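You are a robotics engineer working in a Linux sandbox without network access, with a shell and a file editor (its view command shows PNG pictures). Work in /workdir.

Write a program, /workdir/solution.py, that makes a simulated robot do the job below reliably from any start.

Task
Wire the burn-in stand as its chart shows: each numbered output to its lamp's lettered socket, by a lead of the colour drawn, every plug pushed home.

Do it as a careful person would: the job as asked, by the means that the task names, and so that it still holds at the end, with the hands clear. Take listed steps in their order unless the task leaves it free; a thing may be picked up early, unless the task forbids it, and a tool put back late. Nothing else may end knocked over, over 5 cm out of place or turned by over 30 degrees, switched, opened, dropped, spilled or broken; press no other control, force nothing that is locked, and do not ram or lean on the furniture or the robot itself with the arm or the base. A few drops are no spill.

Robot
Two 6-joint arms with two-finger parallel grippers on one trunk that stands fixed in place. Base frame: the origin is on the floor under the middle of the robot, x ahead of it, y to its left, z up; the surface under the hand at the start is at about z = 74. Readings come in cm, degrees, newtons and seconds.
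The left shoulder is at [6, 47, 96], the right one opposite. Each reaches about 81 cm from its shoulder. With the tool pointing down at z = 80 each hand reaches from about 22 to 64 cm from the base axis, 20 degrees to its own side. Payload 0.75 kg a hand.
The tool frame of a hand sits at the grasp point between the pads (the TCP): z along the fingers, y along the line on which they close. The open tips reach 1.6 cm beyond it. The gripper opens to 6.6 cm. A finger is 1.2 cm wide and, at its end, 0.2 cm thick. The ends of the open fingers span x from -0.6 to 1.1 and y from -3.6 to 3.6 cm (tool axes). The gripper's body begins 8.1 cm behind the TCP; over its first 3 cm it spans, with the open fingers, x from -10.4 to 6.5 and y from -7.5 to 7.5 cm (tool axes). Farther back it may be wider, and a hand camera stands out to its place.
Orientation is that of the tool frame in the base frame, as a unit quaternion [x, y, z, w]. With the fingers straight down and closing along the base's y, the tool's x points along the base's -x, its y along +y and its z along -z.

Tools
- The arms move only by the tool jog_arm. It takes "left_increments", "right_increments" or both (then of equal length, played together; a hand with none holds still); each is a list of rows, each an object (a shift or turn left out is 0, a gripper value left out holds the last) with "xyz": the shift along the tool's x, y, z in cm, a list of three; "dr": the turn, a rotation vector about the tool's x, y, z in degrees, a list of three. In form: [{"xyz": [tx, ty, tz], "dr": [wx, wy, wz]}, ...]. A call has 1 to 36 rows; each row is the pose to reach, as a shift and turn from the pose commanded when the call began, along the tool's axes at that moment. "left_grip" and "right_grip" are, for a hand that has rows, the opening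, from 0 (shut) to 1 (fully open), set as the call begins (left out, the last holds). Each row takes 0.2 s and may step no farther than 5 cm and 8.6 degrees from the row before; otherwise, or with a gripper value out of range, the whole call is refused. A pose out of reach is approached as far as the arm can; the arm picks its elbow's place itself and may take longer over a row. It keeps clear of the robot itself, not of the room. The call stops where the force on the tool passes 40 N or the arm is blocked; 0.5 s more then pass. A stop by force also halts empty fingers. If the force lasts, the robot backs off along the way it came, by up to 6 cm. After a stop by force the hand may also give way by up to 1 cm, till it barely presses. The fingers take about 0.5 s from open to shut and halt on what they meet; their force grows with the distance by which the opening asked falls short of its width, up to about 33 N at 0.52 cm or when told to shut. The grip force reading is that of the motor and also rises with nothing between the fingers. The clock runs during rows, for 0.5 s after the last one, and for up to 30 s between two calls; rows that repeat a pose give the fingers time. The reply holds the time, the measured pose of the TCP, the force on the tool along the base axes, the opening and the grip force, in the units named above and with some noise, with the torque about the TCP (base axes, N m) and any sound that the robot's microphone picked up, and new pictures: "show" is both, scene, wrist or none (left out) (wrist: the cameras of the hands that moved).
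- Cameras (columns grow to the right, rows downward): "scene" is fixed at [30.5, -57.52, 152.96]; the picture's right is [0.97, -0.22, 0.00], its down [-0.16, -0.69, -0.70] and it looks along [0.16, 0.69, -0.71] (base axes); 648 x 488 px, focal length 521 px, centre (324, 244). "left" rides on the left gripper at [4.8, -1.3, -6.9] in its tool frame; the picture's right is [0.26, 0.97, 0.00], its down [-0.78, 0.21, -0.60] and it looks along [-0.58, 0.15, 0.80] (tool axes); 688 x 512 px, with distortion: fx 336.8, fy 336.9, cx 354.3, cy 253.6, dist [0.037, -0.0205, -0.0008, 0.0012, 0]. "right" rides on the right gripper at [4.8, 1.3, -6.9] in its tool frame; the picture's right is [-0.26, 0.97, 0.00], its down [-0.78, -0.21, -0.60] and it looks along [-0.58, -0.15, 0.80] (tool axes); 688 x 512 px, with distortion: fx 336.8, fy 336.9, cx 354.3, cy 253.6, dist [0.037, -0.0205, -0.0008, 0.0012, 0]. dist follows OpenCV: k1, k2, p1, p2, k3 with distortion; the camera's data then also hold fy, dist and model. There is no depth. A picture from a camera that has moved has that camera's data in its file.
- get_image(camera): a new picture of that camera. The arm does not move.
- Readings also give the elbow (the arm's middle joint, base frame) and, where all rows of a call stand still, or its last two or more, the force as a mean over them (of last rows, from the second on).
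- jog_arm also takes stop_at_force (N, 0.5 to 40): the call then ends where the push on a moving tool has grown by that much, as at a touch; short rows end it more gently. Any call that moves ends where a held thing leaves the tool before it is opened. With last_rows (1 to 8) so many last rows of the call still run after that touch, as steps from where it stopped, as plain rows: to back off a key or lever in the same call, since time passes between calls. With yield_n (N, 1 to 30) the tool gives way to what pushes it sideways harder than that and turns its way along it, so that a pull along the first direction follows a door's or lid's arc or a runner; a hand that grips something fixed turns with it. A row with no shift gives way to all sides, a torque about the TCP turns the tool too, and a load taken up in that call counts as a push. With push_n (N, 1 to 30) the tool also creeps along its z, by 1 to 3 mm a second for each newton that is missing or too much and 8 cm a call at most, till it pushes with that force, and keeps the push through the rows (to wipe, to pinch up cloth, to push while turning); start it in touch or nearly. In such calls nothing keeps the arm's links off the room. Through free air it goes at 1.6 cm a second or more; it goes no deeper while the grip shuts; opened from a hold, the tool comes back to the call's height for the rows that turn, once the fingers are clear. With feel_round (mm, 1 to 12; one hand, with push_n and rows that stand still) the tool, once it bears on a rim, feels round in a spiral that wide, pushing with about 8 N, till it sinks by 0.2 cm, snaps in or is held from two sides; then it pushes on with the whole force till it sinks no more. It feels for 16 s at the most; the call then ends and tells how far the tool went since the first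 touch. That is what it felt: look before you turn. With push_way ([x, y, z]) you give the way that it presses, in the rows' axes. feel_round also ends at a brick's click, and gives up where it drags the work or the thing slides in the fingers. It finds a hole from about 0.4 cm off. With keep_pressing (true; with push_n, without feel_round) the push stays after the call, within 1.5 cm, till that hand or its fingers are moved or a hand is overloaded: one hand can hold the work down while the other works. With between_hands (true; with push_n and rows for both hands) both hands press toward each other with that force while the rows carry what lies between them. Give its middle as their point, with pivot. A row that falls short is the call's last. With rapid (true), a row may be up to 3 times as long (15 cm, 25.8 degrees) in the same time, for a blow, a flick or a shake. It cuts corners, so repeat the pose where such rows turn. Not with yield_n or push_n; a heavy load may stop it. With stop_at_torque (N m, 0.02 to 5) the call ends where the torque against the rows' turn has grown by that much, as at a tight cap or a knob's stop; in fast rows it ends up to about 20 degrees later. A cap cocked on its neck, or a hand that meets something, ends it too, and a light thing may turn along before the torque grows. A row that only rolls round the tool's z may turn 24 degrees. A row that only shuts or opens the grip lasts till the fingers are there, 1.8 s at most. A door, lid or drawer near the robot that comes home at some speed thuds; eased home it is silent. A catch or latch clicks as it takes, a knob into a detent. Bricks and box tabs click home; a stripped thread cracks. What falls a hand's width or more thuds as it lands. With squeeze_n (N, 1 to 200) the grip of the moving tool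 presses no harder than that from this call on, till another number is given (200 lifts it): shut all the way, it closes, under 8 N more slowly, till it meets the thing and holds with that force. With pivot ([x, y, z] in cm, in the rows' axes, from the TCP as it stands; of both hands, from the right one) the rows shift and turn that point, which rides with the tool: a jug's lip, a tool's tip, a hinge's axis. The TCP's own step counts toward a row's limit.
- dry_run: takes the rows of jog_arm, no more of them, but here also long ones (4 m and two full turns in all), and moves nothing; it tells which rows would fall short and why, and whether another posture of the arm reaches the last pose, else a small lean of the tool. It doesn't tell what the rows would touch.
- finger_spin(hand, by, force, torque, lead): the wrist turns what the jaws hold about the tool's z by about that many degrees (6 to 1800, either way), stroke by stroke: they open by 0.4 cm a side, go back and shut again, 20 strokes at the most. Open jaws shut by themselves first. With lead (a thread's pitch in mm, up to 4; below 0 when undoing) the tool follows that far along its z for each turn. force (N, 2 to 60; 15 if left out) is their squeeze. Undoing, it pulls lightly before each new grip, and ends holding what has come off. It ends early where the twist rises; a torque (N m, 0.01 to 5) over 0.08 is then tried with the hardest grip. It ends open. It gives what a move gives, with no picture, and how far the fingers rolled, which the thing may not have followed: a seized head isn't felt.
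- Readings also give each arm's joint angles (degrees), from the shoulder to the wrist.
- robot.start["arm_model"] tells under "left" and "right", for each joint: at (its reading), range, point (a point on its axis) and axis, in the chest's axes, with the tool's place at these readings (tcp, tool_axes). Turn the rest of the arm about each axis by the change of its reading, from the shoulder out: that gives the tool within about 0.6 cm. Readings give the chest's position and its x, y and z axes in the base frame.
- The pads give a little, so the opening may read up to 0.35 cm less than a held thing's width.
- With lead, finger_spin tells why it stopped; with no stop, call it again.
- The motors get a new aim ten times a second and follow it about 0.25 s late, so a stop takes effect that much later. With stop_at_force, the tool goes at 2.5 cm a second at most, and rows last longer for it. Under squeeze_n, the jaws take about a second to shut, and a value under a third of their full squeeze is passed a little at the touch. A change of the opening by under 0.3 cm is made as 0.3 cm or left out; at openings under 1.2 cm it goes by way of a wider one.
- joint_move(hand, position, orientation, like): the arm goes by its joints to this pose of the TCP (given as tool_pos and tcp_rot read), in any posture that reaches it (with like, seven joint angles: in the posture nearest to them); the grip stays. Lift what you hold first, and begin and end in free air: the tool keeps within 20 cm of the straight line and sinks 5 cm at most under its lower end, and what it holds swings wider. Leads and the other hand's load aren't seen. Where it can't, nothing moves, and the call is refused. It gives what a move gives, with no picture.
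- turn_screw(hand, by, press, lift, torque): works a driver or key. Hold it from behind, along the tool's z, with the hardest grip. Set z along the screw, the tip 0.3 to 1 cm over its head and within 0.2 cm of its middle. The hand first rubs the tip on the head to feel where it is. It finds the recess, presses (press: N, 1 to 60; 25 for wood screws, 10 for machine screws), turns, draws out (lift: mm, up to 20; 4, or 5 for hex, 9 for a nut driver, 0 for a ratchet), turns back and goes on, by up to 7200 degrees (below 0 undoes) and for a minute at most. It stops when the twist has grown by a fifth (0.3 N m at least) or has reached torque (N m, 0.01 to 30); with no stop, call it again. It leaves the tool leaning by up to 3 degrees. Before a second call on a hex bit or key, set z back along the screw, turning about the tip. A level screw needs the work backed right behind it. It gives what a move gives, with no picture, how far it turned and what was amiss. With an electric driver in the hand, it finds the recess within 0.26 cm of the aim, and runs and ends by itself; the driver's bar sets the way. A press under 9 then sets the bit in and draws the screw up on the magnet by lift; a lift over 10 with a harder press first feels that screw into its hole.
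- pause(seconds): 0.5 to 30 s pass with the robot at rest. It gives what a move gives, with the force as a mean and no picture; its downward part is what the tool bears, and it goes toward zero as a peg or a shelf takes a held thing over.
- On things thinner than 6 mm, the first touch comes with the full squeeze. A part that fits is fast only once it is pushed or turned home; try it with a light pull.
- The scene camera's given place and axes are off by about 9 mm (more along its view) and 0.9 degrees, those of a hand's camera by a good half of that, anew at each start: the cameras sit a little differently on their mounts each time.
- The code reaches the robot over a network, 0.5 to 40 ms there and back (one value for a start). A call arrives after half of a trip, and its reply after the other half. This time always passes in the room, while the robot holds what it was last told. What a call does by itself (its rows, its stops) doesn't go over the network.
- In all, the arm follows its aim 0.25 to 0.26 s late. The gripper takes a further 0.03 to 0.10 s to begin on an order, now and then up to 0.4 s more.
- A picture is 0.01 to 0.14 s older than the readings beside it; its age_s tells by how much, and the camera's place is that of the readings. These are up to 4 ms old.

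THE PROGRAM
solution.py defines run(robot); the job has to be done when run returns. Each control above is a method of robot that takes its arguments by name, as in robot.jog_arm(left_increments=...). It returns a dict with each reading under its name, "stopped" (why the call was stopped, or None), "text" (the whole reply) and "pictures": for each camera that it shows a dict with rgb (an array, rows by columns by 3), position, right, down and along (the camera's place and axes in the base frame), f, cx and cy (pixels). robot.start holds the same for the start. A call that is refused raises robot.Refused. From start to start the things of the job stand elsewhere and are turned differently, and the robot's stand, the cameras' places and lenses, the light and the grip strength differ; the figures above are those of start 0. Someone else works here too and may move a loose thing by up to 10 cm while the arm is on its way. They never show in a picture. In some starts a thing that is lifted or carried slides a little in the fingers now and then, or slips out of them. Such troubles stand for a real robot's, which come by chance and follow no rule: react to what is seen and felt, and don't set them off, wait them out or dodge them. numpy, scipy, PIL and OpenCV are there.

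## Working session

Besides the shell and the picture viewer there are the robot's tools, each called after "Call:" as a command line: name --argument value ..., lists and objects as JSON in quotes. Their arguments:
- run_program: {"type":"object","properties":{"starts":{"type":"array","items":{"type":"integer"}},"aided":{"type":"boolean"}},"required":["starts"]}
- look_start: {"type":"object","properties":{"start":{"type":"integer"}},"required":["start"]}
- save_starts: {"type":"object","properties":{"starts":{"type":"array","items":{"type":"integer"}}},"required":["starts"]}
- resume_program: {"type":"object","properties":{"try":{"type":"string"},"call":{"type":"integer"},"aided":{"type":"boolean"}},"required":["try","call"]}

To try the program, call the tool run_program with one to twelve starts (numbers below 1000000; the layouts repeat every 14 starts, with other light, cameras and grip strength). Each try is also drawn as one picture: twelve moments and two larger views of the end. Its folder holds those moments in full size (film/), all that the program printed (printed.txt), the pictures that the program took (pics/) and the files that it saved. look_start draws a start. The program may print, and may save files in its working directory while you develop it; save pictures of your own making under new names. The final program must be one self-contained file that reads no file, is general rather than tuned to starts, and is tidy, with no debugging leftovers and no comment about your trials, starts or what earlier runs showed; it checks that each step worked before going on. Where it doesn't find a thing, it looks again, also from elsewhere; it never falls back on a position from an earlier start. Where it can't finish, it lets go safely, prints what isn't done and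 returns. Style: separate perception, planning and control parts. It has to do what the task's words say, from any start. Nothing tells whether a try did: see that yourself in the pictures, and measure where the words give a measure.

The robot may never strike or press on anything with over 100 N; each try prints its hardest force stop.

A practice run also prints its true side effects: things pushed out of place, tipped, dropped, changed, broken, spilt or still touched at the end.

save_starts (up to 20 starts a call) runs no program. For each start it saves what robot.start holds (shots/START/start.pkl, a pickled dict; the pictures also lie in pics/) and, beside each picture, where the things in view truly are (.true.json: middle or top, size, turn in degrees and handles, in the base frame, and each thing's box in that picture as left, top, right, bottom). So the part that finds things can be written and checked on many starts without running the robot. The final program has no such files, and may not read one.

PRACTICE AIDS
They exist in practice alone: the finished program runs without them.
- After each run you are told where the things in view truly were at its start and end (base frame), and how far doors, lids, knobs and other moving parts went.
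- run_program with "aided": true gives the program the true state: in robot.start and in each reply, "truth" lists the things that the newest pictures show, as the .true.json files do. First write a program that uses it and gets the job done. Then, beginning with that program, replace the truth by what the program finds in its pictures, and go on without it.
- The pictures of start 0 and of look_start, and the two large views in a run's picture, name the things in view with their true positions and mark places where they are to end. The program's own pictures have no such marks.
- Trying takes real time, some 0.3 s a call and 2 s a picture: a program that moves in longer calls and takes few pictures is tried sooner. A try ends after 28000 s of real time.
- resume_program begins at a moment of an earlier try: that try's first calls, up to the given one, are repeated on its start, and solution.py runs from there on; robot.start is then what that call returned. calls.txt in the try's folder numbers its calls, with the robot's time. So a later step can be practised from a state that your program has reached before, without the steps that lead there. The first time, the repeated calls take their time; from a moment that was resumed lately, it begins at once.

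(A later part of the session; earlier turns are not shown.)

```bash
cd /workdir && cat src/d_plan.py
```

```text
# ---------------------------------------------------------------- planning

STAND_OFF = 3.5
CARRY_HEIGHT = 10.5
LEANS = (28, 22, 35, 42, 16, 48)
ROLLS = (0, 12, 22)
# The strip of the table, in the stand's frame, on which leads may be put down.
TABLE_STRIP = (-30.5, -8.0)
# A grip that costs more than this is not worth trying.
HINDERED = 2.6


class Grip:
    """How the fingers take a plug: how far forward, how wide they open, and how much higher than usual."""

    def __init__(self, forward=0.0, opening=2.5, raised=0.0):
        self.forward, self.opening, self.raised = forward, opening, raised
        self.cost = abs(forward) + (2.5 - opening) + 3 * raised

    def hold(self, lean):
        """The tool's pose in the plug's frame; the fingertips end just above the plug's underside."""
        rotation = hand_rotation(0, lean)
        corner = FINGER_CORNERS[0] * [1, 0, 1]
        return pose(rotation, np.array([self.forward - 0.35, 0, 0.2 + self.raised - BODY_HALF[2]]) - rotation @ corner)

    def hindrance(self, balls):
        """How much the balls, given in the plug's frame, are in the way of the fingers as they come down, shut and lift."""
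        x, y, z, radius = balls[:, 0] - self.forward, np.abs(balls[:, 1]), balls[:, 2], balls[:, 3]
        margin = radius + 0.12
        rise = np.max([0 * x, 1.1 * (-0.35 - x - margin), 6 * (x - 0.6 - margin), 3 * (y - self.opening / 2 - 0.2 - margin)], 0)
        depth = z + radius - (0.2 + self.raised - BODY_HALF[2] + rise)
        beside = ramp(depth, -0.05, 0.2) * np.interp(rise, (0.3, 1.5, 6), (1, 0.25, 0)) * (y + margin > BODY_HALF[1])
        overhead = (z > 0.55) * ramp(np.abs(balls[:, 0] - 0.2), 2.7, 2.0) * ramp(y, self.opening / 2 + 0.5, self.opening / 2)
        return np.max(np.maximum(beside, overhead), initial=0)


GRIPS = [Grip(forward, opening, raised) for raised in (0.0, 0.4) for opening in (2.5, 1.95) for forward in (0.0, 0.3, -0.45)]
CORD_GRIP = Grip(opening=2.0, raised=-0.25)


def cord_balls(cord):
    points = ndimage.zoom(cord, (3, 1), order=1) if len(cord) > 1 else np.zeros((0, 3))
    return np.column_stack([points, np.full(len(points), CORD_RADIUS)])


def body_balls(plug):
    return np.column_stack([apply(plug.frame, np.outer([-1.8, -0.7, 0, 0.7, 1.9], [1, 0, 0])), [0.4, 0.7, 0.7, 0.7, 0.25]])


def obstacles(plugs):
    """Balls, each a place and a radius, that cover these plugs and their halves of the cords."""
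    cords = [cord_balls(plug.cord[:len(plug.cord) // 2 + 1]) for plug in plugs if plug.cord is not None]
    return np.vstack([np.zeros((0, 4))] + [body_balls(plug) for plug in plugs] + cords)


def seen_from(frame, balls):
    return np.column_stack([apply(inverse(frame), balls[:, :3]), balls[:, 3]])


def crowding(balls, frame, low, high):
    """How many of the balls reach into a box of a frame."""
    balls = seen_from(frame, balls)
    return ((balls[:, :3] + balls[:, 3:] > low) & (balls[:, :3] - balls[:, 3:] < high)).all(1).sum()


def grip_costs(balls, plug, failures):
    """What each grip on a plug costs. balls: the other leads; failures: places and grips that went wrong."""
    failed = [grip for place, grip in failures if np.linalg.norm(place - plug.centre) < 2.0]
    balls = seen_from(levelled(plug.frame), np.vstack([balls, cord_balls(plug.cord[3:]), body_balls(plug.mate)]))
    return {grip: grip.cost + 4 * grip.hindrance(balls) + 2 * failed.count(grip) + len(failed) for grip in GRIPS}


def finger_gap(hold):
    """How far the fingers stay from the stand's face when a plug that is held like this is home."""
    edge = apply(hold, FINGER_EDGE)
    return BODY_HALF[0] - np.interp([0, FACE_ABOVE_SOCKET], edge[:, 2], edge[:, 0]).max()


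def is_secure(hold):
    """Whether the fingertips still have a good part of a plug's body between them."""
    x, _, z = apply(hold, FINGER_CORNERS).T
    return z.min() < 0.3 and x.max() > -0.7 and x.min() < 0.7


def seated_pose(stand, socket, gap=0.0, roll=0.0):
    """A plug's pose before a socket, with this gap between its body and the stand."""
    return stand @ pose(turn([roll, 0, 0]), socket_point(*socket) - [BODY_HALF[0] + gap, 0, 0])


def pin_miss(stand, socket, frame):
    """Where a plug's pin is, in the stand's axes, from where it is when the plug is home."""
    return apply(inverse(seated_pose(stand, socket)) @ frame, [PIN_TIP, 0, 0]) - [PIN_TIP, 0, 0]


def in_a_socket(stand, frame):
    return any((np.abs(pin_miss(stand, socket, frame)) < [1.5, 0.6, 0.6]).all() for socket in np.ndindex(2, COLUMNS))


def levelled(frame):
    """A plug's pose without its roll, which the fingers undo."""
    return pose(plug_rotation(heading_of(frame[:3, 0]), np.degrees(np.arcsin(frame[2, 0]))), frame[:3, 3])


def at_height(frame, height):
    return shifted(frame, [0, 0, height - frame[2, 3]])


def table_height(stand):
    return stand[2, 3] - OUTPUT_HEIGHT


def hand_clearance(stand, tool):
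    """Height of the hand, less its fingers, above the table and the stand."""
    points = apply(inverse(stand) @ tool, HAND_POINTS)
    floor = np.full(len(points), -OUTPUT_HEIGHT)
    for front, height in STAND_PROFILE:
        floor[(points[:, 0] > front - 0.8) & (np.abs(points[:, 1]) < STAND_HALF_WIDTH + 1)] = height
    return (points[:, 2] - floor).min()


def route_cost(arm, stand, tools):
    """How awkward it is to take the tool straight from pose to pose, and the posture to start in; inf if it can't be done."""
    path = [arm.posture(tools[0])]
    if path[0] is None or arm.posture(tools[-1]) is None:
        return np.inf, None
    for start, end in zip(tools, tools[1:]):
        step = difference(end, start)
        count = int(max(np.linalg.norm(step[:3]) / 4, np.linalg.norm(step[3:]) / 8)) + 1
        for share in np.arange(1, count + 1) / count:
            tool = moved(start, step * share)
            path.append(arm.solve(tool, path[-1]))
            if path[-1] is None or arm.chain.margin(path[-1]) < 7 or path[-1][4] < 6 or path[-1][2] < 20 or hand_clearance(stand, tool) < 1.5:
                return np.inf, None
    path = np.array(path)
    return 0.15 * max(0, 14 - path[:, 4].min()) + 0.2 * max(0, 16 - path[-1, 4]) + 0.08 * max(0, 40 - path[:, 2].min()), path[0]


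class Transfer:
    """A way to take a plug somewhere: the arm, its grip and hold, and the plug's last poses."""

    def __init__(self, stand, frame, arm, grip, hold, way, cost, socket=None, roll=0.0):
        self.stand, self.frame, self.arm, self.grip, self.hold, self.way = stand, frame, arm, grip, hold, way
        self.cost, self.socket, self.roll, self.posture = cost, socket, roll, None

    def approach(self, frame):
        """Tool poses on the way down to a plug with this frame; the last is the grasp, kept off the table."""
        tool = frame @ self.hold
        lowest = apply(tool, FINGER_CORNERS)[:, 2].min()
        grasp = shifted(tool, [0, 0, max(0, table_height(self.stand) + 0.2 + self.grip.raised - lowest)])
        back = unit(grasp[:3, 0] * [1, 1, 0])
        return [shifted(grasp, back * behind + [0, 0, above]) for behind, above in ((2, 13), (1.5, 4.5), (0, 1.7), (0, 0))]

    def carry(self, frame):
        """The plug's poses from this one on: out of its socket if it is in one, up, over the other leads, and down."""
        places = [frame @ pose(position=[-STAND_OFF, 0, 0])] if in_a_socket(self.stand, frame) else []
        start, end = (places or [frame])[0], self.way[0]
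        height = table_height(self.stand) + CARRY_HEIGHT
        if np.linalg.norm((end - start)[:2, 3]) < 2.5:
            height = max(start[2, 3], end[2, 3]) + 0.5
        return places + [at_height(start, max(height, start[2, 3] + 0.5)), at_height(end, height)] + self.way

    def route(self):
        tools, places = self.approach(self.frame), self.carry(self.frame)
        if self.socket is not None:
            places.append(seated_pose(self.stand, self.socket, -0.5, self.roll))
        return tools + [place @ inverse(self.frame) @ tools[-1] for place in places]


class Tow(Transfer):
    """A way to drag a lead over the table by its cord. The frame is that of a plug that would lie where the cord is taken."""

    def carry(self, frame):
        return [shifted(frame, [0, 0, 0.8]), shifted(self.way[0], [0, 0, 0.8]), shifted(self.way[0], [0, 0, 0.4])]


def easiest(transfers):
    """The cheapest of the transfers that its arm can make, or None."""
    best = None
    for transfer in sorted(transfers, key=lambda transfer: transfer.cost):
        if best is not None and best.cost < transfer.cost + 0.2:
            break
        cost, transfer.posture = route_cost(transfer.arm, transfer.stand, transfer.route())
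        transfer.cost += cost
        if transfer.cost < (np.inf if best is None else best.cost):
            best = transfer
    return best


def descent_shift(balls, stand, socket):
    """From the stand-off before a socket to the clearest place to come down."""
    ready = seated_pose(stand, socket, STAND_OFF)
    shifts = [stand[:3, :3] @ [-back, aside, 0] for back in (0, 4) for aside in (0, -3.5, 3.5)]
    return min(shifts, key=lambda shift: np.linalg.norm(shift) + crowding(balls, shifted(ready, shift), [-2.3, -1.2, -0.7], [2.6, 1.2, CARRY_HEIGHT]))


def plan_insertion(arms, stand, frame, costs, socket, descent=np.zeros(3)):
    """The easiest transfer of a plug straight to a socket, or None. costs: what each grip costs."""
    transfers = []
    for lean, roll, arm in itertools.product(LEANS, ROLLS, arms):
        grip = min((grip for grip in costs if finger_gap(grip.hold(lean)) > 0.45), key=costs.get)
        cost, roll = costs[grip] + 0.06 * abs(lean - LEANS[0]) + 0.05 * roll, -SIDES[arm.side] * roll
        ready = seated_pose(stand, socket, STAND_OFF, roll)
        transfers.append(Transfer(stand, frame, arm, grip, grip.hold(lean), [shifted(ready, descent), ready], cost, socket, roll))
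    return easiest(transfers)


def resting_places(balls, stand, near, tried):
    """Poses for a plug on the table: first those that are clear, near a point and not among the places tried."""
    places = []
    for x, y in itertools.product(stand[0, 3] + TABLE_STRIP[1] - np.arange(0, 13, 3), near[1] + np.arange(-20, 21, 2.5)):
        spot = np.array([x, y, table_height(stand) + BODY_HALF[2] + 0.1])
        crowd = crowding(balls, pose(position=spot), [-2.5, -2, -1], [3, 2, CARRY_HEIGHT])
        cost = (0.25 * np.linalg.norm((spot - near)[:2]) + min(0.5 * crowd, 4 + 0.1 * crowd)
                + 3 * sum(np.linalg.norm(spot - old) < 3.5 for old in tried))
        places += [(cost + 0.02 * abs(heading), pose(plug_rotation(heading), spot)) for heading in (0, -30, 30)]
    return sorted(places, key=lambda place: place[0])


def plan_relocation(arms, stand, balls, plug, costs, socket, tried):
    """A transfer of a plug to a place on the table from which it can be taken to its socket, or at least toward it."""
    frame, grip, best = levelled(plug.frame), min(costs, key=costs.get), None
    holds = [(0.04 * abs(lean - LEANS[0]), grip.hold(lean)) for lean in (28, 16, 38, 0)]
    holds += [(1.5, pose(turn([0, 0, 180])) @ grip.hold(lean)) for lean in (0, -16)]
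    for place_cost, place in resting_places(balls, stand, seated_pose(stand, socket, 9)[:3, 3], tried)[:150]:
        if best is not None and best[0] < place_cost + 0.6:
            break
        too_far = plug.mate.socket is not None and np.linalg.norm(apply(place, [BOOT_END, 0, 0]) - plug.mate.tail) > CORD_LENGTH - 7
        if too_far or np.abs(difference(place, frame) / [3, 3, 3, 25, 25, 25]).max() < 1:
            continue
        transfer = easiest([Transfer(stand, frame, arm, grip, hold, [place], cost) for cost, hold in holds for arm in arms])
        if transfer is None:
            continue
        sprung = place @ pose(turn([0, 0, 35 * np.sign(place[1, 3] - plug.mate.centre[1])]))
        onward = [plan_insertion(arms, stand, lying, {grip: grip.cost for grip in GRIPS}, socket) for lying in (place, sprung)]
        cost = place_cost + 0.3 * transfer.cost + sum(6 if way is None else 0.5 * way.cost for way in onward)
        if best is None or cost < best[0]:
            best = cost, transfer
    if best is not None:
        best[1].cost += costs[grip]
        return best[1]
    return None


def towed(plug, index, goal):
    """Where a plug ends when a point of its cord is dragged to a goal, taking the cord for a string."""
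    length = 0.9 * CORD_LENGTH * index / (len(plug.cord) - 1)
    length = max(length, np.linalg.norm(plug.tail - plug.cord[index]))
    gap = (plug.tail - goal) * [1, 1, 0]
    if np.linalg.norm(gap) < length + 1:
        return levelled(plug.frame)
    return pose(plug_rotation(heading_of(gap)), goal + unit(gap) * (length - BOOT_END))


def exposure_cost(balls, frame):
    """Grows with what lies over a plug with this frame and its cord, or beside it."""
    over = crowding(balls, frame, [-9, -1.8, 1.5], [3.2, 1.8, CARRY_HEIGHT])
    beside = crowding(balls, frame, [-1.5, -2, -1], [1.5, 2, 1.5])
    return min(2.0 * over, 8 + 0.1 * over) + min(0.4 * beside, 2.5 + 0.05 * beside)


def plan_tow(arms, stand, balls, plug, tried):
    """A way to drag a lead by its cord so that its loose plugs come to lie in the clear, or None."""
    cord, last, options = plug.cord, len(plug.cord) - 1, []
    ends = [end for end in (plug, plug.mate) if end.socket is None]
    for index in range(3, last - 2, 2):
        spot = cord[index] * [1, 1, 0] + [0, 0, max(cord[index, 2] - 0.4, table_height(stand)) + BODY_HALF[2]]
        frame = pose(plug_rotation(heading_of(cord[index - 1] - cord[index + 1])), spot)
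        around = np.vstack([balls, cord_balls(cord[:max(index - 3, 0)]), cord_balls(cord[index + 4:]), body_balls(plug), body_balls(plug.mate)])
        if crowding(around, frame, [-1.0, -1.5, -1], [1.2, 1.5, CARRY_HEIGHT]) or spot[0] > stand[0, 3] - 3:
            continue
        for bearing, distance in itertools.product(range(90, 271, 30), (4, 7, 10, 13)):
            goal = spot + distance * plug_rotation(bearing)[:, 0]
            goal[2] = table_height(stand) + BODY_HALF[2]
            slack = CORD_LENGTH * (last - index) / last - np.linalg.norm(goal - plug.mate.tail)
            if not TABLE_STRIP[0] < goal[0] - stand[0, 3] < TABLE_STRIP[1] or (plug.mate.socket is not None and slack < 2.5):
                continue
            frames = [towed(end, index if end is plug else last - index, goal) for end in ends]
            cost = (0.12 * distance + 0.015 * abs(bearing - 180) + 0.7 * (spot[2] - goal[2]) + 5 * np.allclose(frames[0], levelled(plug.frame))
                    + sum(exposure_cost(balls, lying) + 0.01 * abs(heading_of(lying[:3, 0])) for lying in frames)
                    + 3 * sum(np.linalg.norm(spot - old) < 2.5 for old in tried))
            options.append((cost, frame, pose(frame[:3, :3], goal)))
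    for _, frame, goal in sorted(options, key=lambda option: option[0])[:80]:
        holds = [(0.1 * abs(lean - 8), pose(turn([0, 0, sense])) @ CORD_GRIP.hold(lean)) for sense in (0, 180) for lean in (8, 20, -10)]
        tow = easiest([Tow(stand, frame, arm, CORD_GRIP, hold, [goal], cost) for cost, hold in holds for arm in arms])
        if tow is not None:
            return tow
    return None


def line_sockets(line):
    return (0, line[0]), (1, line[1])


def assign_leads(stand, lines, leads):
    """Pairs lines of the chart with leads of their colour, so that the leads travel little."""
    pairs = []
    for colour in range(len(COLOURS)):
        own_lines, own_leads = [line for line in lines if line[2] == colour], [lead for lead in leads if lead.colour == colour]
        if own_lines and own_leads:
            wanted = [sum(seated_pose(stand, socket)[1, 3] for socket in line_sockets(line)) for line in own_lines]
            found = [lead.centre[1] + lead.mate.centre[1] for lead in own_leads]
            pairs += [(own_lines[i], own_leads[j]) for i, j in zip(*linear_sum_assignment(np.subtract.outer(wanted, found) ** 2))]
    return pairs


def order_cost(stand, line, lead, lines, leads):
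    """How much it would hinder the rest to wire this line now: leads on top go first, and so does all that its cord would cover."""
    low, high = sorted(line[:2])
    cost = 3.0 * min(lead.covered + lead.mate.covered, 2) + 2.5 * sum(low < output < high for output, _, _ in lines) + 0.3 * low
    for other in leads:
        if other is not lead and not (other.trapped or other.mate.trapped):
            x, y, _ = apply(inverse(stand), [other.centre, other.mate.centre]).T
            cost += 3.0 * ((x > -13) & (y > socket_point(0, high)[1] - 2.5) & (y < socket_point(0, low)[1] + 2.5)).any()
    return cost


def first_choices(stand, line, lead):
    """Either plug of a loose lead may go first, to the socket on its own side, but not across its mate; with the costs."""
    sockets = sorted(line_sockets(line), key=lambda socket: socket[1])
    plugs = sorted((lead, lead.mate), key=lambda plug: -plug.centre[1])
    beyond = [side * (plug.mate.centre[1] - seated_pose(stand, socket)[1, 3]) for side, plug, socket in zip((1, -1), plugs, sockets)]
    return [(socket[0] + np.clip(1.5 * (far + 3), 0, 12), plug, socket) for far, plug, socket in zip(beyond, plugs, sockets)]


def choices(stand, chart, plugs):
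    """What could be done next: the cost, the line of the chart, the plug and its socket. A lead that is begun goes first."""
    taken = {plug.socket for plug in plugs}
    paired = [plug for plug in plugs if plug.mate is not None]
    found = []
    for plug in paired:
        if plug.socket is not None and plug.mate.socket is None:
            alone = all(other.doubt < SURE for other in plugs if other.colour == plug.colour and other not in (plug, plug.mate))
            cost = -10 + (0 if alone else np.clip(plug.doubt - SURE, 0, 20))
            found += [(cost, plug.line, plug.mate, socket) for socket in line_sockets(plug.line) if socket not in taken]
    lines = [line for line in chart if taken.isdisjoint(line_sockets(line))]
    leads = [plug for plug in paired if plug.socket is None and plug.mate.socket is None and plug.centre[1] > plug.mate.centre[1]]
    for line, lead in assign_leads(stand, lines, leads):
        line_cost = order_cost(stand, line, lead, lines, leads) + np.clip(lead.doubt - SURE, 0, 6)
        found += [(line_cost + cost, line, plug, socket) for cost, plug, socket in first_choices(stand, line, lead)]
    return found


def plan_move(arms, stand, plugs, plug, socket, failures, tried):
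    """The next move that brings a plug to its socket or nearer to that, or None."""
    balls = obstacles([other for other in plugs if other not in (plug, plug.mate)])
    costs = grip_costs(balls, plug, failures)

    def by_plug(extra):
        transfer = plan_insertion(arms, stand, levelled(plug.frame), costs, socket, descent_shift(balls, stand, socket))
        if transfer is not None and transfer.cost < min(costs.values()) + 3.5:
            return dearer(transfer, extra)
        return dearer(plan_relocation(arms, stand, balls, plug, costs, socket, tried), extra + 3) or dearer(transfer, extra)

    def by_cord(end):
        return dearer(plan_tow(arms, stand, balls, end, tried), 5)

    if plug.trapped or min(costs.values()) > HINDERED:
        return by_cord(plug) or by_plug(12)
    if plug.mate.trapped:
        return by_cord(plug.mate) or by_plug(6)
    return by_plug(0) or by_cord(plug)


def dearer(transfer, extra):
    if transfer is not None:
        transfer.cost += extra
    return transfer
```

```bash
cd /workdir && cat src/e_arm.py src/f_job.py src/dev.py
```

```text
# ---------------------------------------------------------------- control

class Setback(Exception):
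    """A step did not work out; the job looks again and goes on from what it sees."""


class Arm:
    """One arm, commanded by true poses: it makes up for joint offsets, friction and give."""

    # How far the command of a joint is ahead of its reading as it turns backward and forward.
    USUAL_LEADS = np.array([[-0.3, -1.6, -0.85, -0.4, -0.2, -0.3], [0.3, -0.4, 0.05, 0.3, 0.2, 0.3]])
    LEAD_RANGE = np.array([0.3, 0.8, 0.5, 0.6, 0.4, 0.5])
    # Newton metres for each degree that a joint gives.
    STIFFNESS = np.array([1.6, 4.6, 4.0, 1.3, 3.0, 1.0])

    def __init__(self, robot, side, calibration):
        self.robot, self.side, self.calibration = robot, side, calibration
        chest = pose(position=np.round(robot.start["chest position"], 1))
        self.chain = Chain(robot.start["arm_model"][side], chest)
        self.leads = self.USUAL_LEADS.copy()
        self.take(robot.start)
        self.command = self.read_angles.copy()
        self.in_step = False

    def take(self, reply):
        """Reads the arm's state, refining the coarse joint readings by the finer pose reading."""
        self.reply = reply
        coarse = np.array(reply[self.side + "_joint angles"], float)[self.chain.used]
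        tool, jacobian = self.chain.jacobian(coarse)
        weights = np.r_[[1 / 0.01] * 3, [1 / 0.05] * 3]
        system = np.vstack([jacobian * weights[:, None], np.eye(6) / 0.04])
        error = np.r_[difference(read_tool(reply, self.side), tool) * weights, np.zeros(6)]
        self.read_angles = coarse + np.linalg.lstsq(system, error, rcond=None)[0]

    @property
    def angles(self):
        return self.read_angles + self.calibration.offsets(self.side)

    @property
    def tool(self):
        return self.tool_at(self.angles)

    @property
    def lead(self):
        return self.command - self.read_angles

    @property
    def opening(self):
        return self.reply[self.side + "_width"]

    @property
    def force(self):
        return np.array(self.reply.get(self.side + "_mean force", self.reply[self.side + "_wrist_force"]), float)

    @property
    def heard(self):
        return str(self.reply.get("heard") or "")

    def tool_at(self, angles):
        return self.chain.forward(angles)[0] @ self.calibration.finger_shift(self.side)

    def solve(self, tool, seed):
        return self.chain.solve(tool @ inverse(self.calibration.finger_shift(self.side)), seed)

    def posture(self, tool):
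        return self.chain.posture(tool @ inverse(self.calibration.finger_shift(self.side)))

    def jump(self, posture):
        """Goes to a posture by the joints. The goal is absolute, so the robot's command is known afterwards."""
        command = posture - self.calibration.offsets(self.side) + self.USUAL_LEADS.mean(0)
        tool, like = self.chain.forward(command)[0], np.zeros(7)
        like[self.chain.used] = command
        try:
            self.take(self.robot.joint_move(hand=self.side, position=tool[:3, 3].tolist(), like=like.tolist(),
                                            orientation=Rotation.from_matrix(tool[:3, :3]).as_quat().tolist()))
        except self.robot.Refused as refusal:
            raise Setback(f"a move was refused: {refusal}") from refusal
        self.command, self.in_step = command, True
        self.check()

    def send(self, commands, opening=None, **options):
        """Plays joint commands, given as the motors read them, as the rows of one call."""
        origin = inverse(self.chain.forward(self.command)[0])
        steps = [origin @ self.chain.forward(command)[0] for command in commands]
        options[self.side + "_increments"] = [{"xyz": step[:3, 3].tolist(), "dr": rotvec(step).tolist()} for step in steps]
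        if opening is not None:
            options[self.side + "_grip"] = float(np.clip(opening / FULL_OPENING, 0, 1))
        try:
            self.take(self.robot.jog_arm(**options))
        except self.robot.Refused as refusal:
            raise Setback(f"a move was refused: {refusal}") from refusal
        self.command = np.array(commands[-1])
        self.check()

    def check(self):
        """Raises a setback if the arm is not following its command."""
        if self.reply["stopped"] or "out of reach" in self.reply["text"] or np.abs(self.lead).max() > 12:
            self.command, self.in_step = self.read_angles.copy(), False
            raise Setback("the arm was stopped on its way")

    def play(self, commands, hold=1, **options):
        """Sends commands in calls and rows of lawful length."""
        rows, previous = [], self.command
        for command in list(commands) + [commands[-1]] * hold:
            step = difference(self.chain.forward(command)[0], self.chain.forward(previous)[0])
            count = int(max(np.linalg.norm(step[:3]) / 4.2, np.linalg.norm(step[3:]) / 7.5, np.abs(command - previous).max() / 10)) + 1
            rows += [previous + (command - previous) * (n + 1) / count for n in range(count)]
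            previous = command
        for first in range(0, len(rows), 36):
            last = first + 36 >= len(rows)
            self.send(rows[first:first + 36], **{name: value for name, value in options.items() if last or name != "show"})

    def follow(self, path, free=True, **options):
        """Goes through postures, leading each joint in the way that it turns. A free move teaches the leads."""
        joints, offsets = np.arange(6), self.calibration.offsets(self.side)
        commands, previous, way = [], self.angles, np.zeros(6)
        for angles in path:
            turning = np.abs(angles - previous) > 0.04
            way, previous = np.where(turning, np.sign(angles - previous), way), np.where(turning, angles, previous)
            rest = np.clip(self.lead, *self.leads)
            commands.append(angles - offsets + np.where(way == 0, rest, self.leads[(way > 0).astype(int), joints]))
        self.play(commands, **options)
        if free:
            for joint in np.flatnonzero(way):
                self.leads[int(way[joint] > 0), joint] = self.lead[joint]
            self.leads = np.sort(np.clip(self.leads, self.USUAL_LEADS - self.LEAD_RANGE, self.USUAL_LEADS + self.LEAD_RANGE), 0)

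    def move(self, *targets, pace=2.5, **options):
        """Takes the tool straight from pose to pose, easing in at the end."""
        start, path = self.tool, [self.angles]
        for target in targets:
            step = difference(target, start)
            count = int(np.ceil(max(np.linalg.norm(step[:3]) / pace, np.linalg.norm(step[3:]) / (3 * pace), 1)))
            easing = [0.35, 0.1, 0] if target is targets[-1] else [0]
            for share in np.r_[np.arange(1, count), count - np.array(easing)] / count:
                path.append(self.solve(moved(start, step * share), path[-1]))
                if path[-1] is None:
                    raise Setback("a pose is out of reach")
            start = target
        self.follow(path[1:], **options)

    def swing(self, goal, **options):
        """Goes to a posture through free air: the wrist's joints turn evenly while the fingertips go straight."""
        if not self.in_step or self.angles[4] < 3:
            upright = self.posture(pose(hand_rotation(0, 5), self.tool[:3, 3]))
            self.jump(goal if upright is None else upright)
        start, origin = self.angles, self.tool[:3, 3]
        shift = self.tool_at(goal)[:3, 3] - origin
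        count = int(max(np.linalg.norm(shift) / 3.5, np.abs(goal - start).max() / 8)) + 1
        path = []
        for share in np.r_[np.arange(1, count), count - np.array([0.35, 0.1])] / count:
            angles = start + share * (goal - start)
            for _ in range(4):
                tool, jacobian = self.chain.jacobian(angles)
                miss, lever = origin + share * shift - tool[:3, 3], jacobian[:3, :3]
                angles[:3] += np.linalg.solve(lever.T @ lever + 0.003 * np.eye(3), lever.T @ miss)
                angles[2] = max(angles[2], 20)
            path.append(angles)
        self.follow(path + [goal], **options)

    def press(self, tool, force, lead, rows=4, **options):
        """Aims at a pose and bears on it with a force, by bending each joint as far as that force needs."""
        goal = self.solve(tool, self.angles)
        if goal is None:
            raise Setback("a pose is out of reach")
        torque = np.degrees(self.chain.jacobian(goal)[1][:3]).T @ force / 100
        command = goal - self.calibration.offsets(self.side) + lead + torque / self.STIFFNESS
        self.play([self.command + (command - self.command) * (n + 1) / rows for n in range(rows)], hold=2, **options)

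    def relax(self):
        """Takes the command back to where the tool is, so that it presses on nothing."""
        self.press(self.tool, np.zeros(3), self.leads.mean(0), rows=2)

    def stay(self, rows=1, **options):
        self.send([self.command] * rows, **options)

    def view(self):
        """The newest picture of this hand's camera."""
        view = HandView(self.reply, self.side, self.chain)
        self.calibration.aim(view)
        return view


# ---------------------------------------------------------------- the job

# Poses of the left hand for pictures of the sockets (x, y, z, heading, lean); the right hand's are mirrored.
CALIBRATION_POSES = ((34, 14, 96, 0, 30), (38, 26, 92, 15, 25), (42, 34, 84, 0, 25), (40, 22, 82, -25, 25), (40, 18, 86, 10, 40),
                     (40, 8, 88, -20, 35), (46, 14, 88, 0, 35), (38, 10, 94, 10, 10), (34, 14, 100, 0, 55))
# For each round of pictures of the table: how far to either side, and the hand's two poses in turn (x, heading, lean).
SURVEY_ROUNDS = ((43, ((31, 0, -18), (38, 0, 5))), (47, ((40, -30, -10), (30, 25, 0))))
PUSHES = (2, 7, 13, 19, 25, 31)
MOST_MOVES = 40


class Job:
    def __init__(self, robot):
        self.robot = robot  # dev
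        self.calibration = Calibration()
        self.arms = {side: Arm(robot, side, self.calibration) for side in SIDES}
        self.parked = set()
        self.chart = None
        self.snapped = {}
        self.plugs = []
        self.failed_grips = []
        self.tried_spots = []
        self.delays = Counter()

    @property
    def stand(self):
        return self.calibration.stand

    def park(self, side):
        if side not in self.parked:
            arm = self.arms[side]
            arm.swing(arm.posture(pose(hand_rotation(0, 0), [28, 38 * SIDES[side], 104])), opening=FULL_OPENING)
            self.parked.add(side)

    def use(self, side):
        """The arm of that side, with the other one out of its way."""
        for other in SIDES.keys() - {side}:
            self.park(other)
        self.parked.discard(side)
        return self.arms[side]

    def look_from(self, side, tool):
        """A list with the picture from that pose, or an empty one if the hand doesn't get there."""
        posture = self.arms[side].posture(tool)
        if posture is not None:
            with suppress(Setback):
                arm = self.use(side)
                arm.swing(posture, opening=FULL_OPENING, show="wrist")
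                return [arm.view()]
        note("NO LOOK", side, tool[:3, 3], posture)  # dev
        return []

    def calibrate(self):
        calibration, views = self.calibration, {side: [] for side in SIDES}
        for side, sign in SIDES.items():
            for x, y, z, heading, lean in CALIBRATION_POSES:
                views[side] += self.look_from(side, pose(hand_rotation(sign * heading, lean), [x, sign * y, z]))
        every = views["left"] + views["right"]
        any(calibration.search(view, 74.0) for view in every)
        for side in SIDES:
            calibration.add_fingers(views[side], self.arms[side].opening)
            for view in views[side]:
                if calibration.add(view, 10 if len(calibration.sightings[side]) < 3 else 4, 6):
                    calibration.solve()
        calibration.renumber(calibration.columns_seen()[0])
        calibration.sightings = {side: [] for side in SIDES}
        counts = [calibration.add(view, 2.5) for view in every]
        fit = calibration.solve()
        note("calibrated", counts, calibration.columns_seen(), calibration.place, np.sqrt(np.mean(fit.fun ** 2)))  # dev
        keep("cal", (calibration.place, calibration.errors))  # dev
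        for view in every:
            calibration.aim(view)
        self.chart = read_chart(every, self.stand)
        note("chart", self.chart)  # dev
        calibration.sightings = {side: [] for side in SIDES}

    def survey(self, reach, poses):
        """Pictures from above, all along the stand."""
        places = list(enumerate(self.stand[1, 3] + np.linspace(-reach, reach, 14)))
        views = []
        for side in sorted(SIDES, key=lambda side: side in self.parked):
            own = [(n, y) for n, y in places if (y > 0) == (side == "left")]
            for n, y in sorted(own, key=lambda place: abs(place[1])):
                x, heading, lean = poses[n % 2]
                views += self.look_from(side, pose(hand_rotation(SIDES[side] * heading, lean), [x, y, self.calibration.table + 21]))
        return views

    def read_table(self, views):
        """Finds all plugs and cords; True if they add up to the chart's leads. A plug in a wrong socket counts as loose."""
        table, (x, y) = self.calibration.table, self.stand[:2, 3]
        counts = [2 * sum(line[2] == colour for line in self.chart) for colour in range(len(COLOURS))]
        seated = [Plug(line[2], seated_pose(self.stand, socket), socket=socket, line=line) for socket, line in self.snapped.items()]
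        seated = [plug for plug in seated if is_home(views, plug.colour, plug.frame)]
        self.plugs = seated + find_plugs(views, [x - 35, y - 56, table], [x + 6, y + 56], seated)
        pair_plugs(views, self.plugs, table, counts)
        for plug in reversed(seated):
            if is_miswired(plug, seated):
                note("MISWIRED", plug.socket, plug.mate.socket)  # dev
                del self.snapped[plug.socket]
                plug.socket = plug.line = None
                break
        mark_covered(views, self.plugs)
        keep("survey", (len(self.robot.log), len(views), [(p.colour, p.frame, p.quality, p.socket, p.cord, p.doubt) for p in self.plugs]))  # dev
        note("survey", len(self.robot.log), len(views), "seated", len(seated), "of", len(self.snapped), "loose", "".join(f" {COLOURS[p.colour][0]}{p.centre[1]:.0f}{'T' * p.trapped}{'c' * p.covered}{'?%.0f' % p.doubt if p.doubt > SURE else ''}" for p in sorted(self.plugs[len(seated):], key=lambda p: -p.centre[1])), [(p.socket, round(min(p.doubt, 999))) for p in seated if p.doubt > SURE], "t", self.robot.log[-1][2]["time"])  # dev
        return len(seated) == len(self.snapped) and len(self.plugs) == sum(counts) and all(plug.doubt < 2 * SURE for plug in self.plugs)

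    def see(self):
        """Looks at the table, and again from elsewhere if that leaves doubt."""
        views = []
        for reach, poses in SURVEY_ROUNDS:
            views += self.survey(reach, poses)
            if self.read_table(views):
                break

    def descend(self, arm, grasp, leeway):
        """Lowers the open fingers in small steps, so that they don't bear down on anything."""
        for above in (0.9, 0.5, 0.2, 0):
            arm.move(shifted(grasp, [0, 0, above]), pace=0.45, free=above > 0.4)
            height = arm.tool[2, 3] - grasp[2, 3]
            note(" down", above, difference(grasp, arm.tool), arm.force)  # dev
            if height > (leeway if arm.force[2] > 4 else leeway + above + 0.35):
                raise Setback("something is in the way of the fingers")

    def pick(self, transfer, colour):
        """Looks closely at a plug and grips it; returns its pose in the tool frame."""
        arm, frame, views = transfer.arm, transfer.frame, []
        for stage in (1, 2):
            arm.move(transfer.approach(frame)[stage], pace=2.0 / stage, show="wrist")
            views.append(arm.view())
            seen, match, area = fit_body(views, colour, frame, [0.5, 0.5, 0.2, 3, 4, 6])
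            if stage == 2 and np.linalg.norm((seen - frame)[:3, 3]) > 0.35:
                seen, match, area = fit_body(views[1:], colour, frame, [0.5, 0.5, 0.02, 3, 4, 6])
            note(" approach", stage, difference(seen, transfer.frame), round(match, 2), round(area, 1), "z", round(seen[2, 3] - self.calibration.table, 2))  # dev
            if match < 0.6:
                raise Setback("the plug is no longer where it was")
            frame = levelled(seen)
        self.descend(arm, transfer.approach(frame)[-1], 0.12)
        held = inverse(arm.tool) @ frame
        arm.stay(4, opening=0)
        note(" shut", arm.opening)  # dev
        if abs(arm.opening - GRIPPED_WIDTH) > 0.1:
            raise Setback("the fingers did not close on the plug alone")
        held[1, 3] = 0
        return held

    def see_held(self, arm, colour, held):
        """The pose of the gripped plug in the tool frame, as the newest picture shows it."""
        if arm.opening < GRIPPED_WIDTH - 0.2:
            raise Setback("the plug has left the fingers")
        seen, match, area = fit_body([arm.view()], colour, arm.tool @ held, [0.3, 0.1, 0.3, 1, 10, 1])
        hold = inverse(seen) @ arm.tool
        note(" held", difference(inverse(held) @ inverse(hold), np.eye(4)), round(match, 2), round(area, 1), arm.opening, "tips", apply(hold, FINGER_CORNERS)[:, ::2].ravel(), "gap", round(finger_gap(hold), 2))  # dev
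        if match < 0.65 or not is_secure(hold):
            raise Setback("the plug has slid in the fingers")
        return inverse(hold)

    def carry(self, transfer, held, **options):
        """Takes what is gripped along its way, but not against a snagged cord."""
        arm = transfer.arm
        places = transfer.carry(arm.tool @ held)
        if in_a_socket(self.stand, arm.tool @ held):
            arm.move(places.pop(0) @ inverse(held), pace=0.5, free=False)
        arm.move(*[place @ inverse(held) for place in places], pace=1.5, stop_at_force=15, free=False, **options)

    def line_up(self, transfer, colour, held):
        """Brings the pin before the socket, moving forward only so that the joints' play stays taken up."""
        arm, socket = transfer.arm, transfer.socket
        aim = socket_shift(arm.view(), self.stand, socket)
        stand = self.stand if aim is None else shifted(self.stand, aim)
        for leeway in (0.16, 0.2, 0.35):
            arm.move(seated_pose(stand, socket, 2.3, transfer.roll) @ inverse(held), pace=0.6, show="wrist")
            held = self.see_held(arm, colour, held)
            if finger_gap(inverse(held)) < 0.15 or hand_clearance(stand, seated_pose(stand, socket, 0, transfer.roll) @ inverse(held)) < 0.6:
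                raise Setback("the plug can't be pushed home as it is held")
            for gap in (1.8, 1.35):
                arm.move(seated_pose(stand, socket, gap, transfer.roll) @ inverse(held), pace=0.3)
            miss = np.linalg.norm(pin_miss(stand, socket, arm.tool @ held)[1:])
            note(" near", pin_miss(stand, socket, arm.tool @ held), arm.lead, aim)  # dev
            if miss < leeway:
                return stand, held
            if miss > 0.8:
                break
            arm.move(seated_pose(stand, socket, STAND_OFF, transfer.roll) @ inverse(held), pace=0.8)
        raise Setback("something holds the plug off its socket")

    def push_home(self, transfer, stand, held):
        """Slides the pin in and pushes ever harder; True once the plug has snapped in."""
        arm, socket, lead = transfer.arm, transfer.socket, transfer.arm.lead
        gap, snapped = -pin_miss(stand, socket, arm.tool @ held)[0], False
        for force in PUSHES:
            goal = seated_pose(stand, socket, max(0.0, gap - (0.6 if force < 5 else 0.25)), transfer.roll)
            arm.press(goal @ inverse(held), force * stand[:3, 0], lead)
            miss = pin_miss(stand, socket, arm.tool @ held)
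            note(" push", force, miss, arm.force, arm.heard, "call", len(self.robot.log) - 1)  # dev
            gap, snapped = -miss[0], "snap" in arm.heard
            if snapped:
                arm.press(seated_pose(stand, socket, -0.15, transfer.roll) @ inverse(held), force * stand[:3, 0], lead, rows=2)
                note(" push on", pin_miss(stand, socket, arm.tool @ held), arm.force, arm.heard)  # dev
            if snapped or (gap > 0.8 and force > 10) or (gap > 0.5 and np.linalg.norm(miss[1:]) > 0.4 + 0.02 * force):
                break
        arm.relax()
        return snapped

    def insert(self, transfer, colour, held):
        arm = transfer.arm
        for _ in range(3):
            stand, held = self.line_up(transfer, colour, self.see_held(arm, colour, held))
            if self.push_home(transfer, stand, held):
                return
            arm.move(seated_pose(stand, transfer.socket, STAND_OFF, transfer.roll) @ inverse(held), pace=0.6, free=False, show="wrist")
        raise Setback("the plug would not go in")

    def lay_down(self, transfer, plug, held, near):
        """Puts a gripped plug on a clear place of the table near a point."""
        arm = transfer.arm
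        frame = arm.tool @ held
        balls = obstacles([other for other in self.plugs if other not in (plug, plug.mate)])
        for _, place in resting_places(balls, self.stand, near, [])[:40]:
            way = Transfer(self.stand, frame, arm, transfer.grip, inverse(held), [place], 0)
            if route_cost(arm, self.stand, [lying @ inverse(held) for lying in way.carry(frame)])[0] < np.inf:
                self.carry(way, held)
                break

    def take_plug(self, transfer, plug):
        """Takes a plug to its socket or resting place; if that fails on the way, lays it down."""
        self.failed_grips.append((plug.centre, transfer.grip))
        held, refuge = self.pick(transfer, plug.colour), plug.centre
        try:
            self.carry(transfer, held, show="none" if transfer.socket is None else "wrist")
            self.failed_grips.pop()
            if transfer.socket is not None:
                refuge = transfer.way[-1][:3, 3]
                self.insert(transfer, plug.colour, held)
        except Setback as setback:  # dev
            note(" failed:", setback)  # dev
            if transfer.arm.opening > GRIPPED_WIDTH - 0.2:
                self.lay_down(transfer, plug, held, refuge)
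            raise

    def take_cord(self, tow):
        arm = tow.arm
        _, near, over, grasp = tow.approach(tow.frame)
        arm.move(near, over, pace=1.5)
        self.descend(arm, grasp, 0.4)
        arm.stay(6, opening=CORD_RADIUS)
        note(" cord", arm.opening, arm.reply[arm.side + "_grip_force"])  # dev
        self.carry(tow, inverse(grasp) @ tow.frame)

    def withdraw(self, arm, opening):
        """Lets go and rises: first along the fingers, then up and away from the stand, or else straight up."""
        with suppress(Setback):
            arm.stay(2, opening=opening)
        tool = arm.tool
        clear = shifted(tool, np.array([0, 0, 2]) - 2 * tool[2, 1] * tool[:3, 1] - tool[:3, 2])
        height = max(3, self.calibration.table + 16 - tool[2, 3])
        for back in (min(-1, self.stand[0, 3] - 8 - tool[0, 3]), 0):
            with suppress(Setback):
                return arm.move(clear, shifted(tool, [back, 0, height]))

    def plan(self):
        """The best move, with its line of the chart and its plug; None if there is none."""
        best = None
        options = [(cost + self.delays[line], line, plug, socket) for cost, line, plug, socket in choices(self.stand, self.chart, self.plugs)]
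        for cost, line, plug, socket in sorted(options, key=lambda option: option[0]):
            if best is not None and best[0] < cost + 0.3:
                break
            move = plan_move(self.arms.values(), self.stand, self.plugs, plug, socket, self.failed_grips, self.tried_spots)
            note(" option", line, plug.centre, round(plug.heading), socket, "cost", round(cost, 1), move and (type(move).__name__, move.socket, round(move.cost, 1)))  # dev
            if move is not None and (best is None or cost + move.cost < best[0]):
                best = cost + move.cost, move, line, plug
        return best and best[1:]

    def make(self, move, line, plug):
        """Makes a move and leaves the hand empty and raised, whatever happens."""
        note("MOVE", line, COLOURS[plug.colour][0], plug.centre, round(plug.heading), "->", move.socket or (type(move).__name__, move.frame[:3, 3], move.way[-1][:3, 3], round(heading_of(move.way[-1][:3, 0]))), move.arm.side, "hold", rotvec(move.hold @ pose(hand_rotation(0, 0))).round(), "roll", move.roll, "grip", GRIPS.index(move.grip) if move.grip in GRIPS else "cord", "cost", round(move.cost, 1), "down", (move.way[0][:2, 3] - move.way[-1][:2, 3]).round(), "call", len(self.robot.log))  # dev
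        arm = self.use(move.arm.side)
        arm.swing(move.posture, opening=move.grip.opening)
        try:
            if isinstance(move, Tow):
                self.tried_spots.append(move.frame[:3, 3])
                self.take_cord(move)
            else:
                self.take_plug(move, plug)
        finally:
            self.withdraw(arm, move.grip.opening)
        if move.socket is None:
            self.tried_spots.append(move.way[-1][:3, 3])
            self.delays[line] += 1
        else:
            self.snapped.pop(move.socket, None)
            self.snapped[move.socket] = line
            self.tried_spots.clear()

    def open_lines(self):
        """The lines of the chart that the newest pictures do not show wired."""
        taken = {plug.socket for plug in self.plugs}
        return [line for line in self.chart if not taken.issuperset(line_sockets(line))]

    def work(self):
        self.calibrate()
        self.see()
        idle = 0
        for _ in range(MOST_MOVES):
            if not self.open_lines() or idle > 2:
                break
            planned = self.plan()
            idle = idle + 1 if planned is None else 0
            if planned is not None:
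                try:
                    self.make(*planned)
                except Setback as setback:
                    note("SETBACK", setback, len(self.robot.log))  # dev
                    self.delays[planned[1]] += 3
            self.see()
            self.robot.save()  # dev
        for side in SIDES:
            self.park(side)
        print(len(self.open_lines()), "lines open")


def run(robot):
    robot = Rec(robot)  # dev
    try:  # dev
        Job(robot).work()
    finally:  # dev
        robot.save()  # dev


import pickle, time
np.set_printoptions(precision=2,suppress=True,linewidth=200)
KEPT=[]
def note(*a):
    with open('notes.txt','a') as f: print(*a,file=f)
def keep(name,value):
    import copy; KEPT.append((name,copy.deepcopy(value)))
class Rec:
    """records all calls"""
    def __init__(s, robot):
        s._r=robot; s.start=robot.start; s.Refused=robot.Refused; s.log=[('start',{},s.strip(robot.start))]
    def strip(s,r):
        r=dict(r); r['pictures']={k:{a:b for a,b in p.items() if a!='rgb'} for k,p in r.get('pictures',{}).items()}; return r
    def __getattr__(s, name):
        f=getattr(s._r,name)
        def call(**kw):
            r=f(**kw); s.log.append((name,kw,s.strip(r)))
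            if r.get('stopped'): note('   STOPPED',len(s.log)-1,r['stopped'][:150])
            if 'out of reach' in r.get('text',''): note('   REACH',len(s.log)-1,[l for l in r['text'].split('\n') if 'out of reach' in l])
            if r.get('heard') and r['heard']!='snap': note('   HEARD',len(s.log)-1,r['heard'])
            return r
        return call
    def save(s):
        note('  -- t',s.log[-1][2]['time'],len(s.log),'cpu',time.process_time())
        pickle.dump(s.log,open('log.pkl','wb')); pickle.dump(KEPT,open('kept.pkl','wb'))
```

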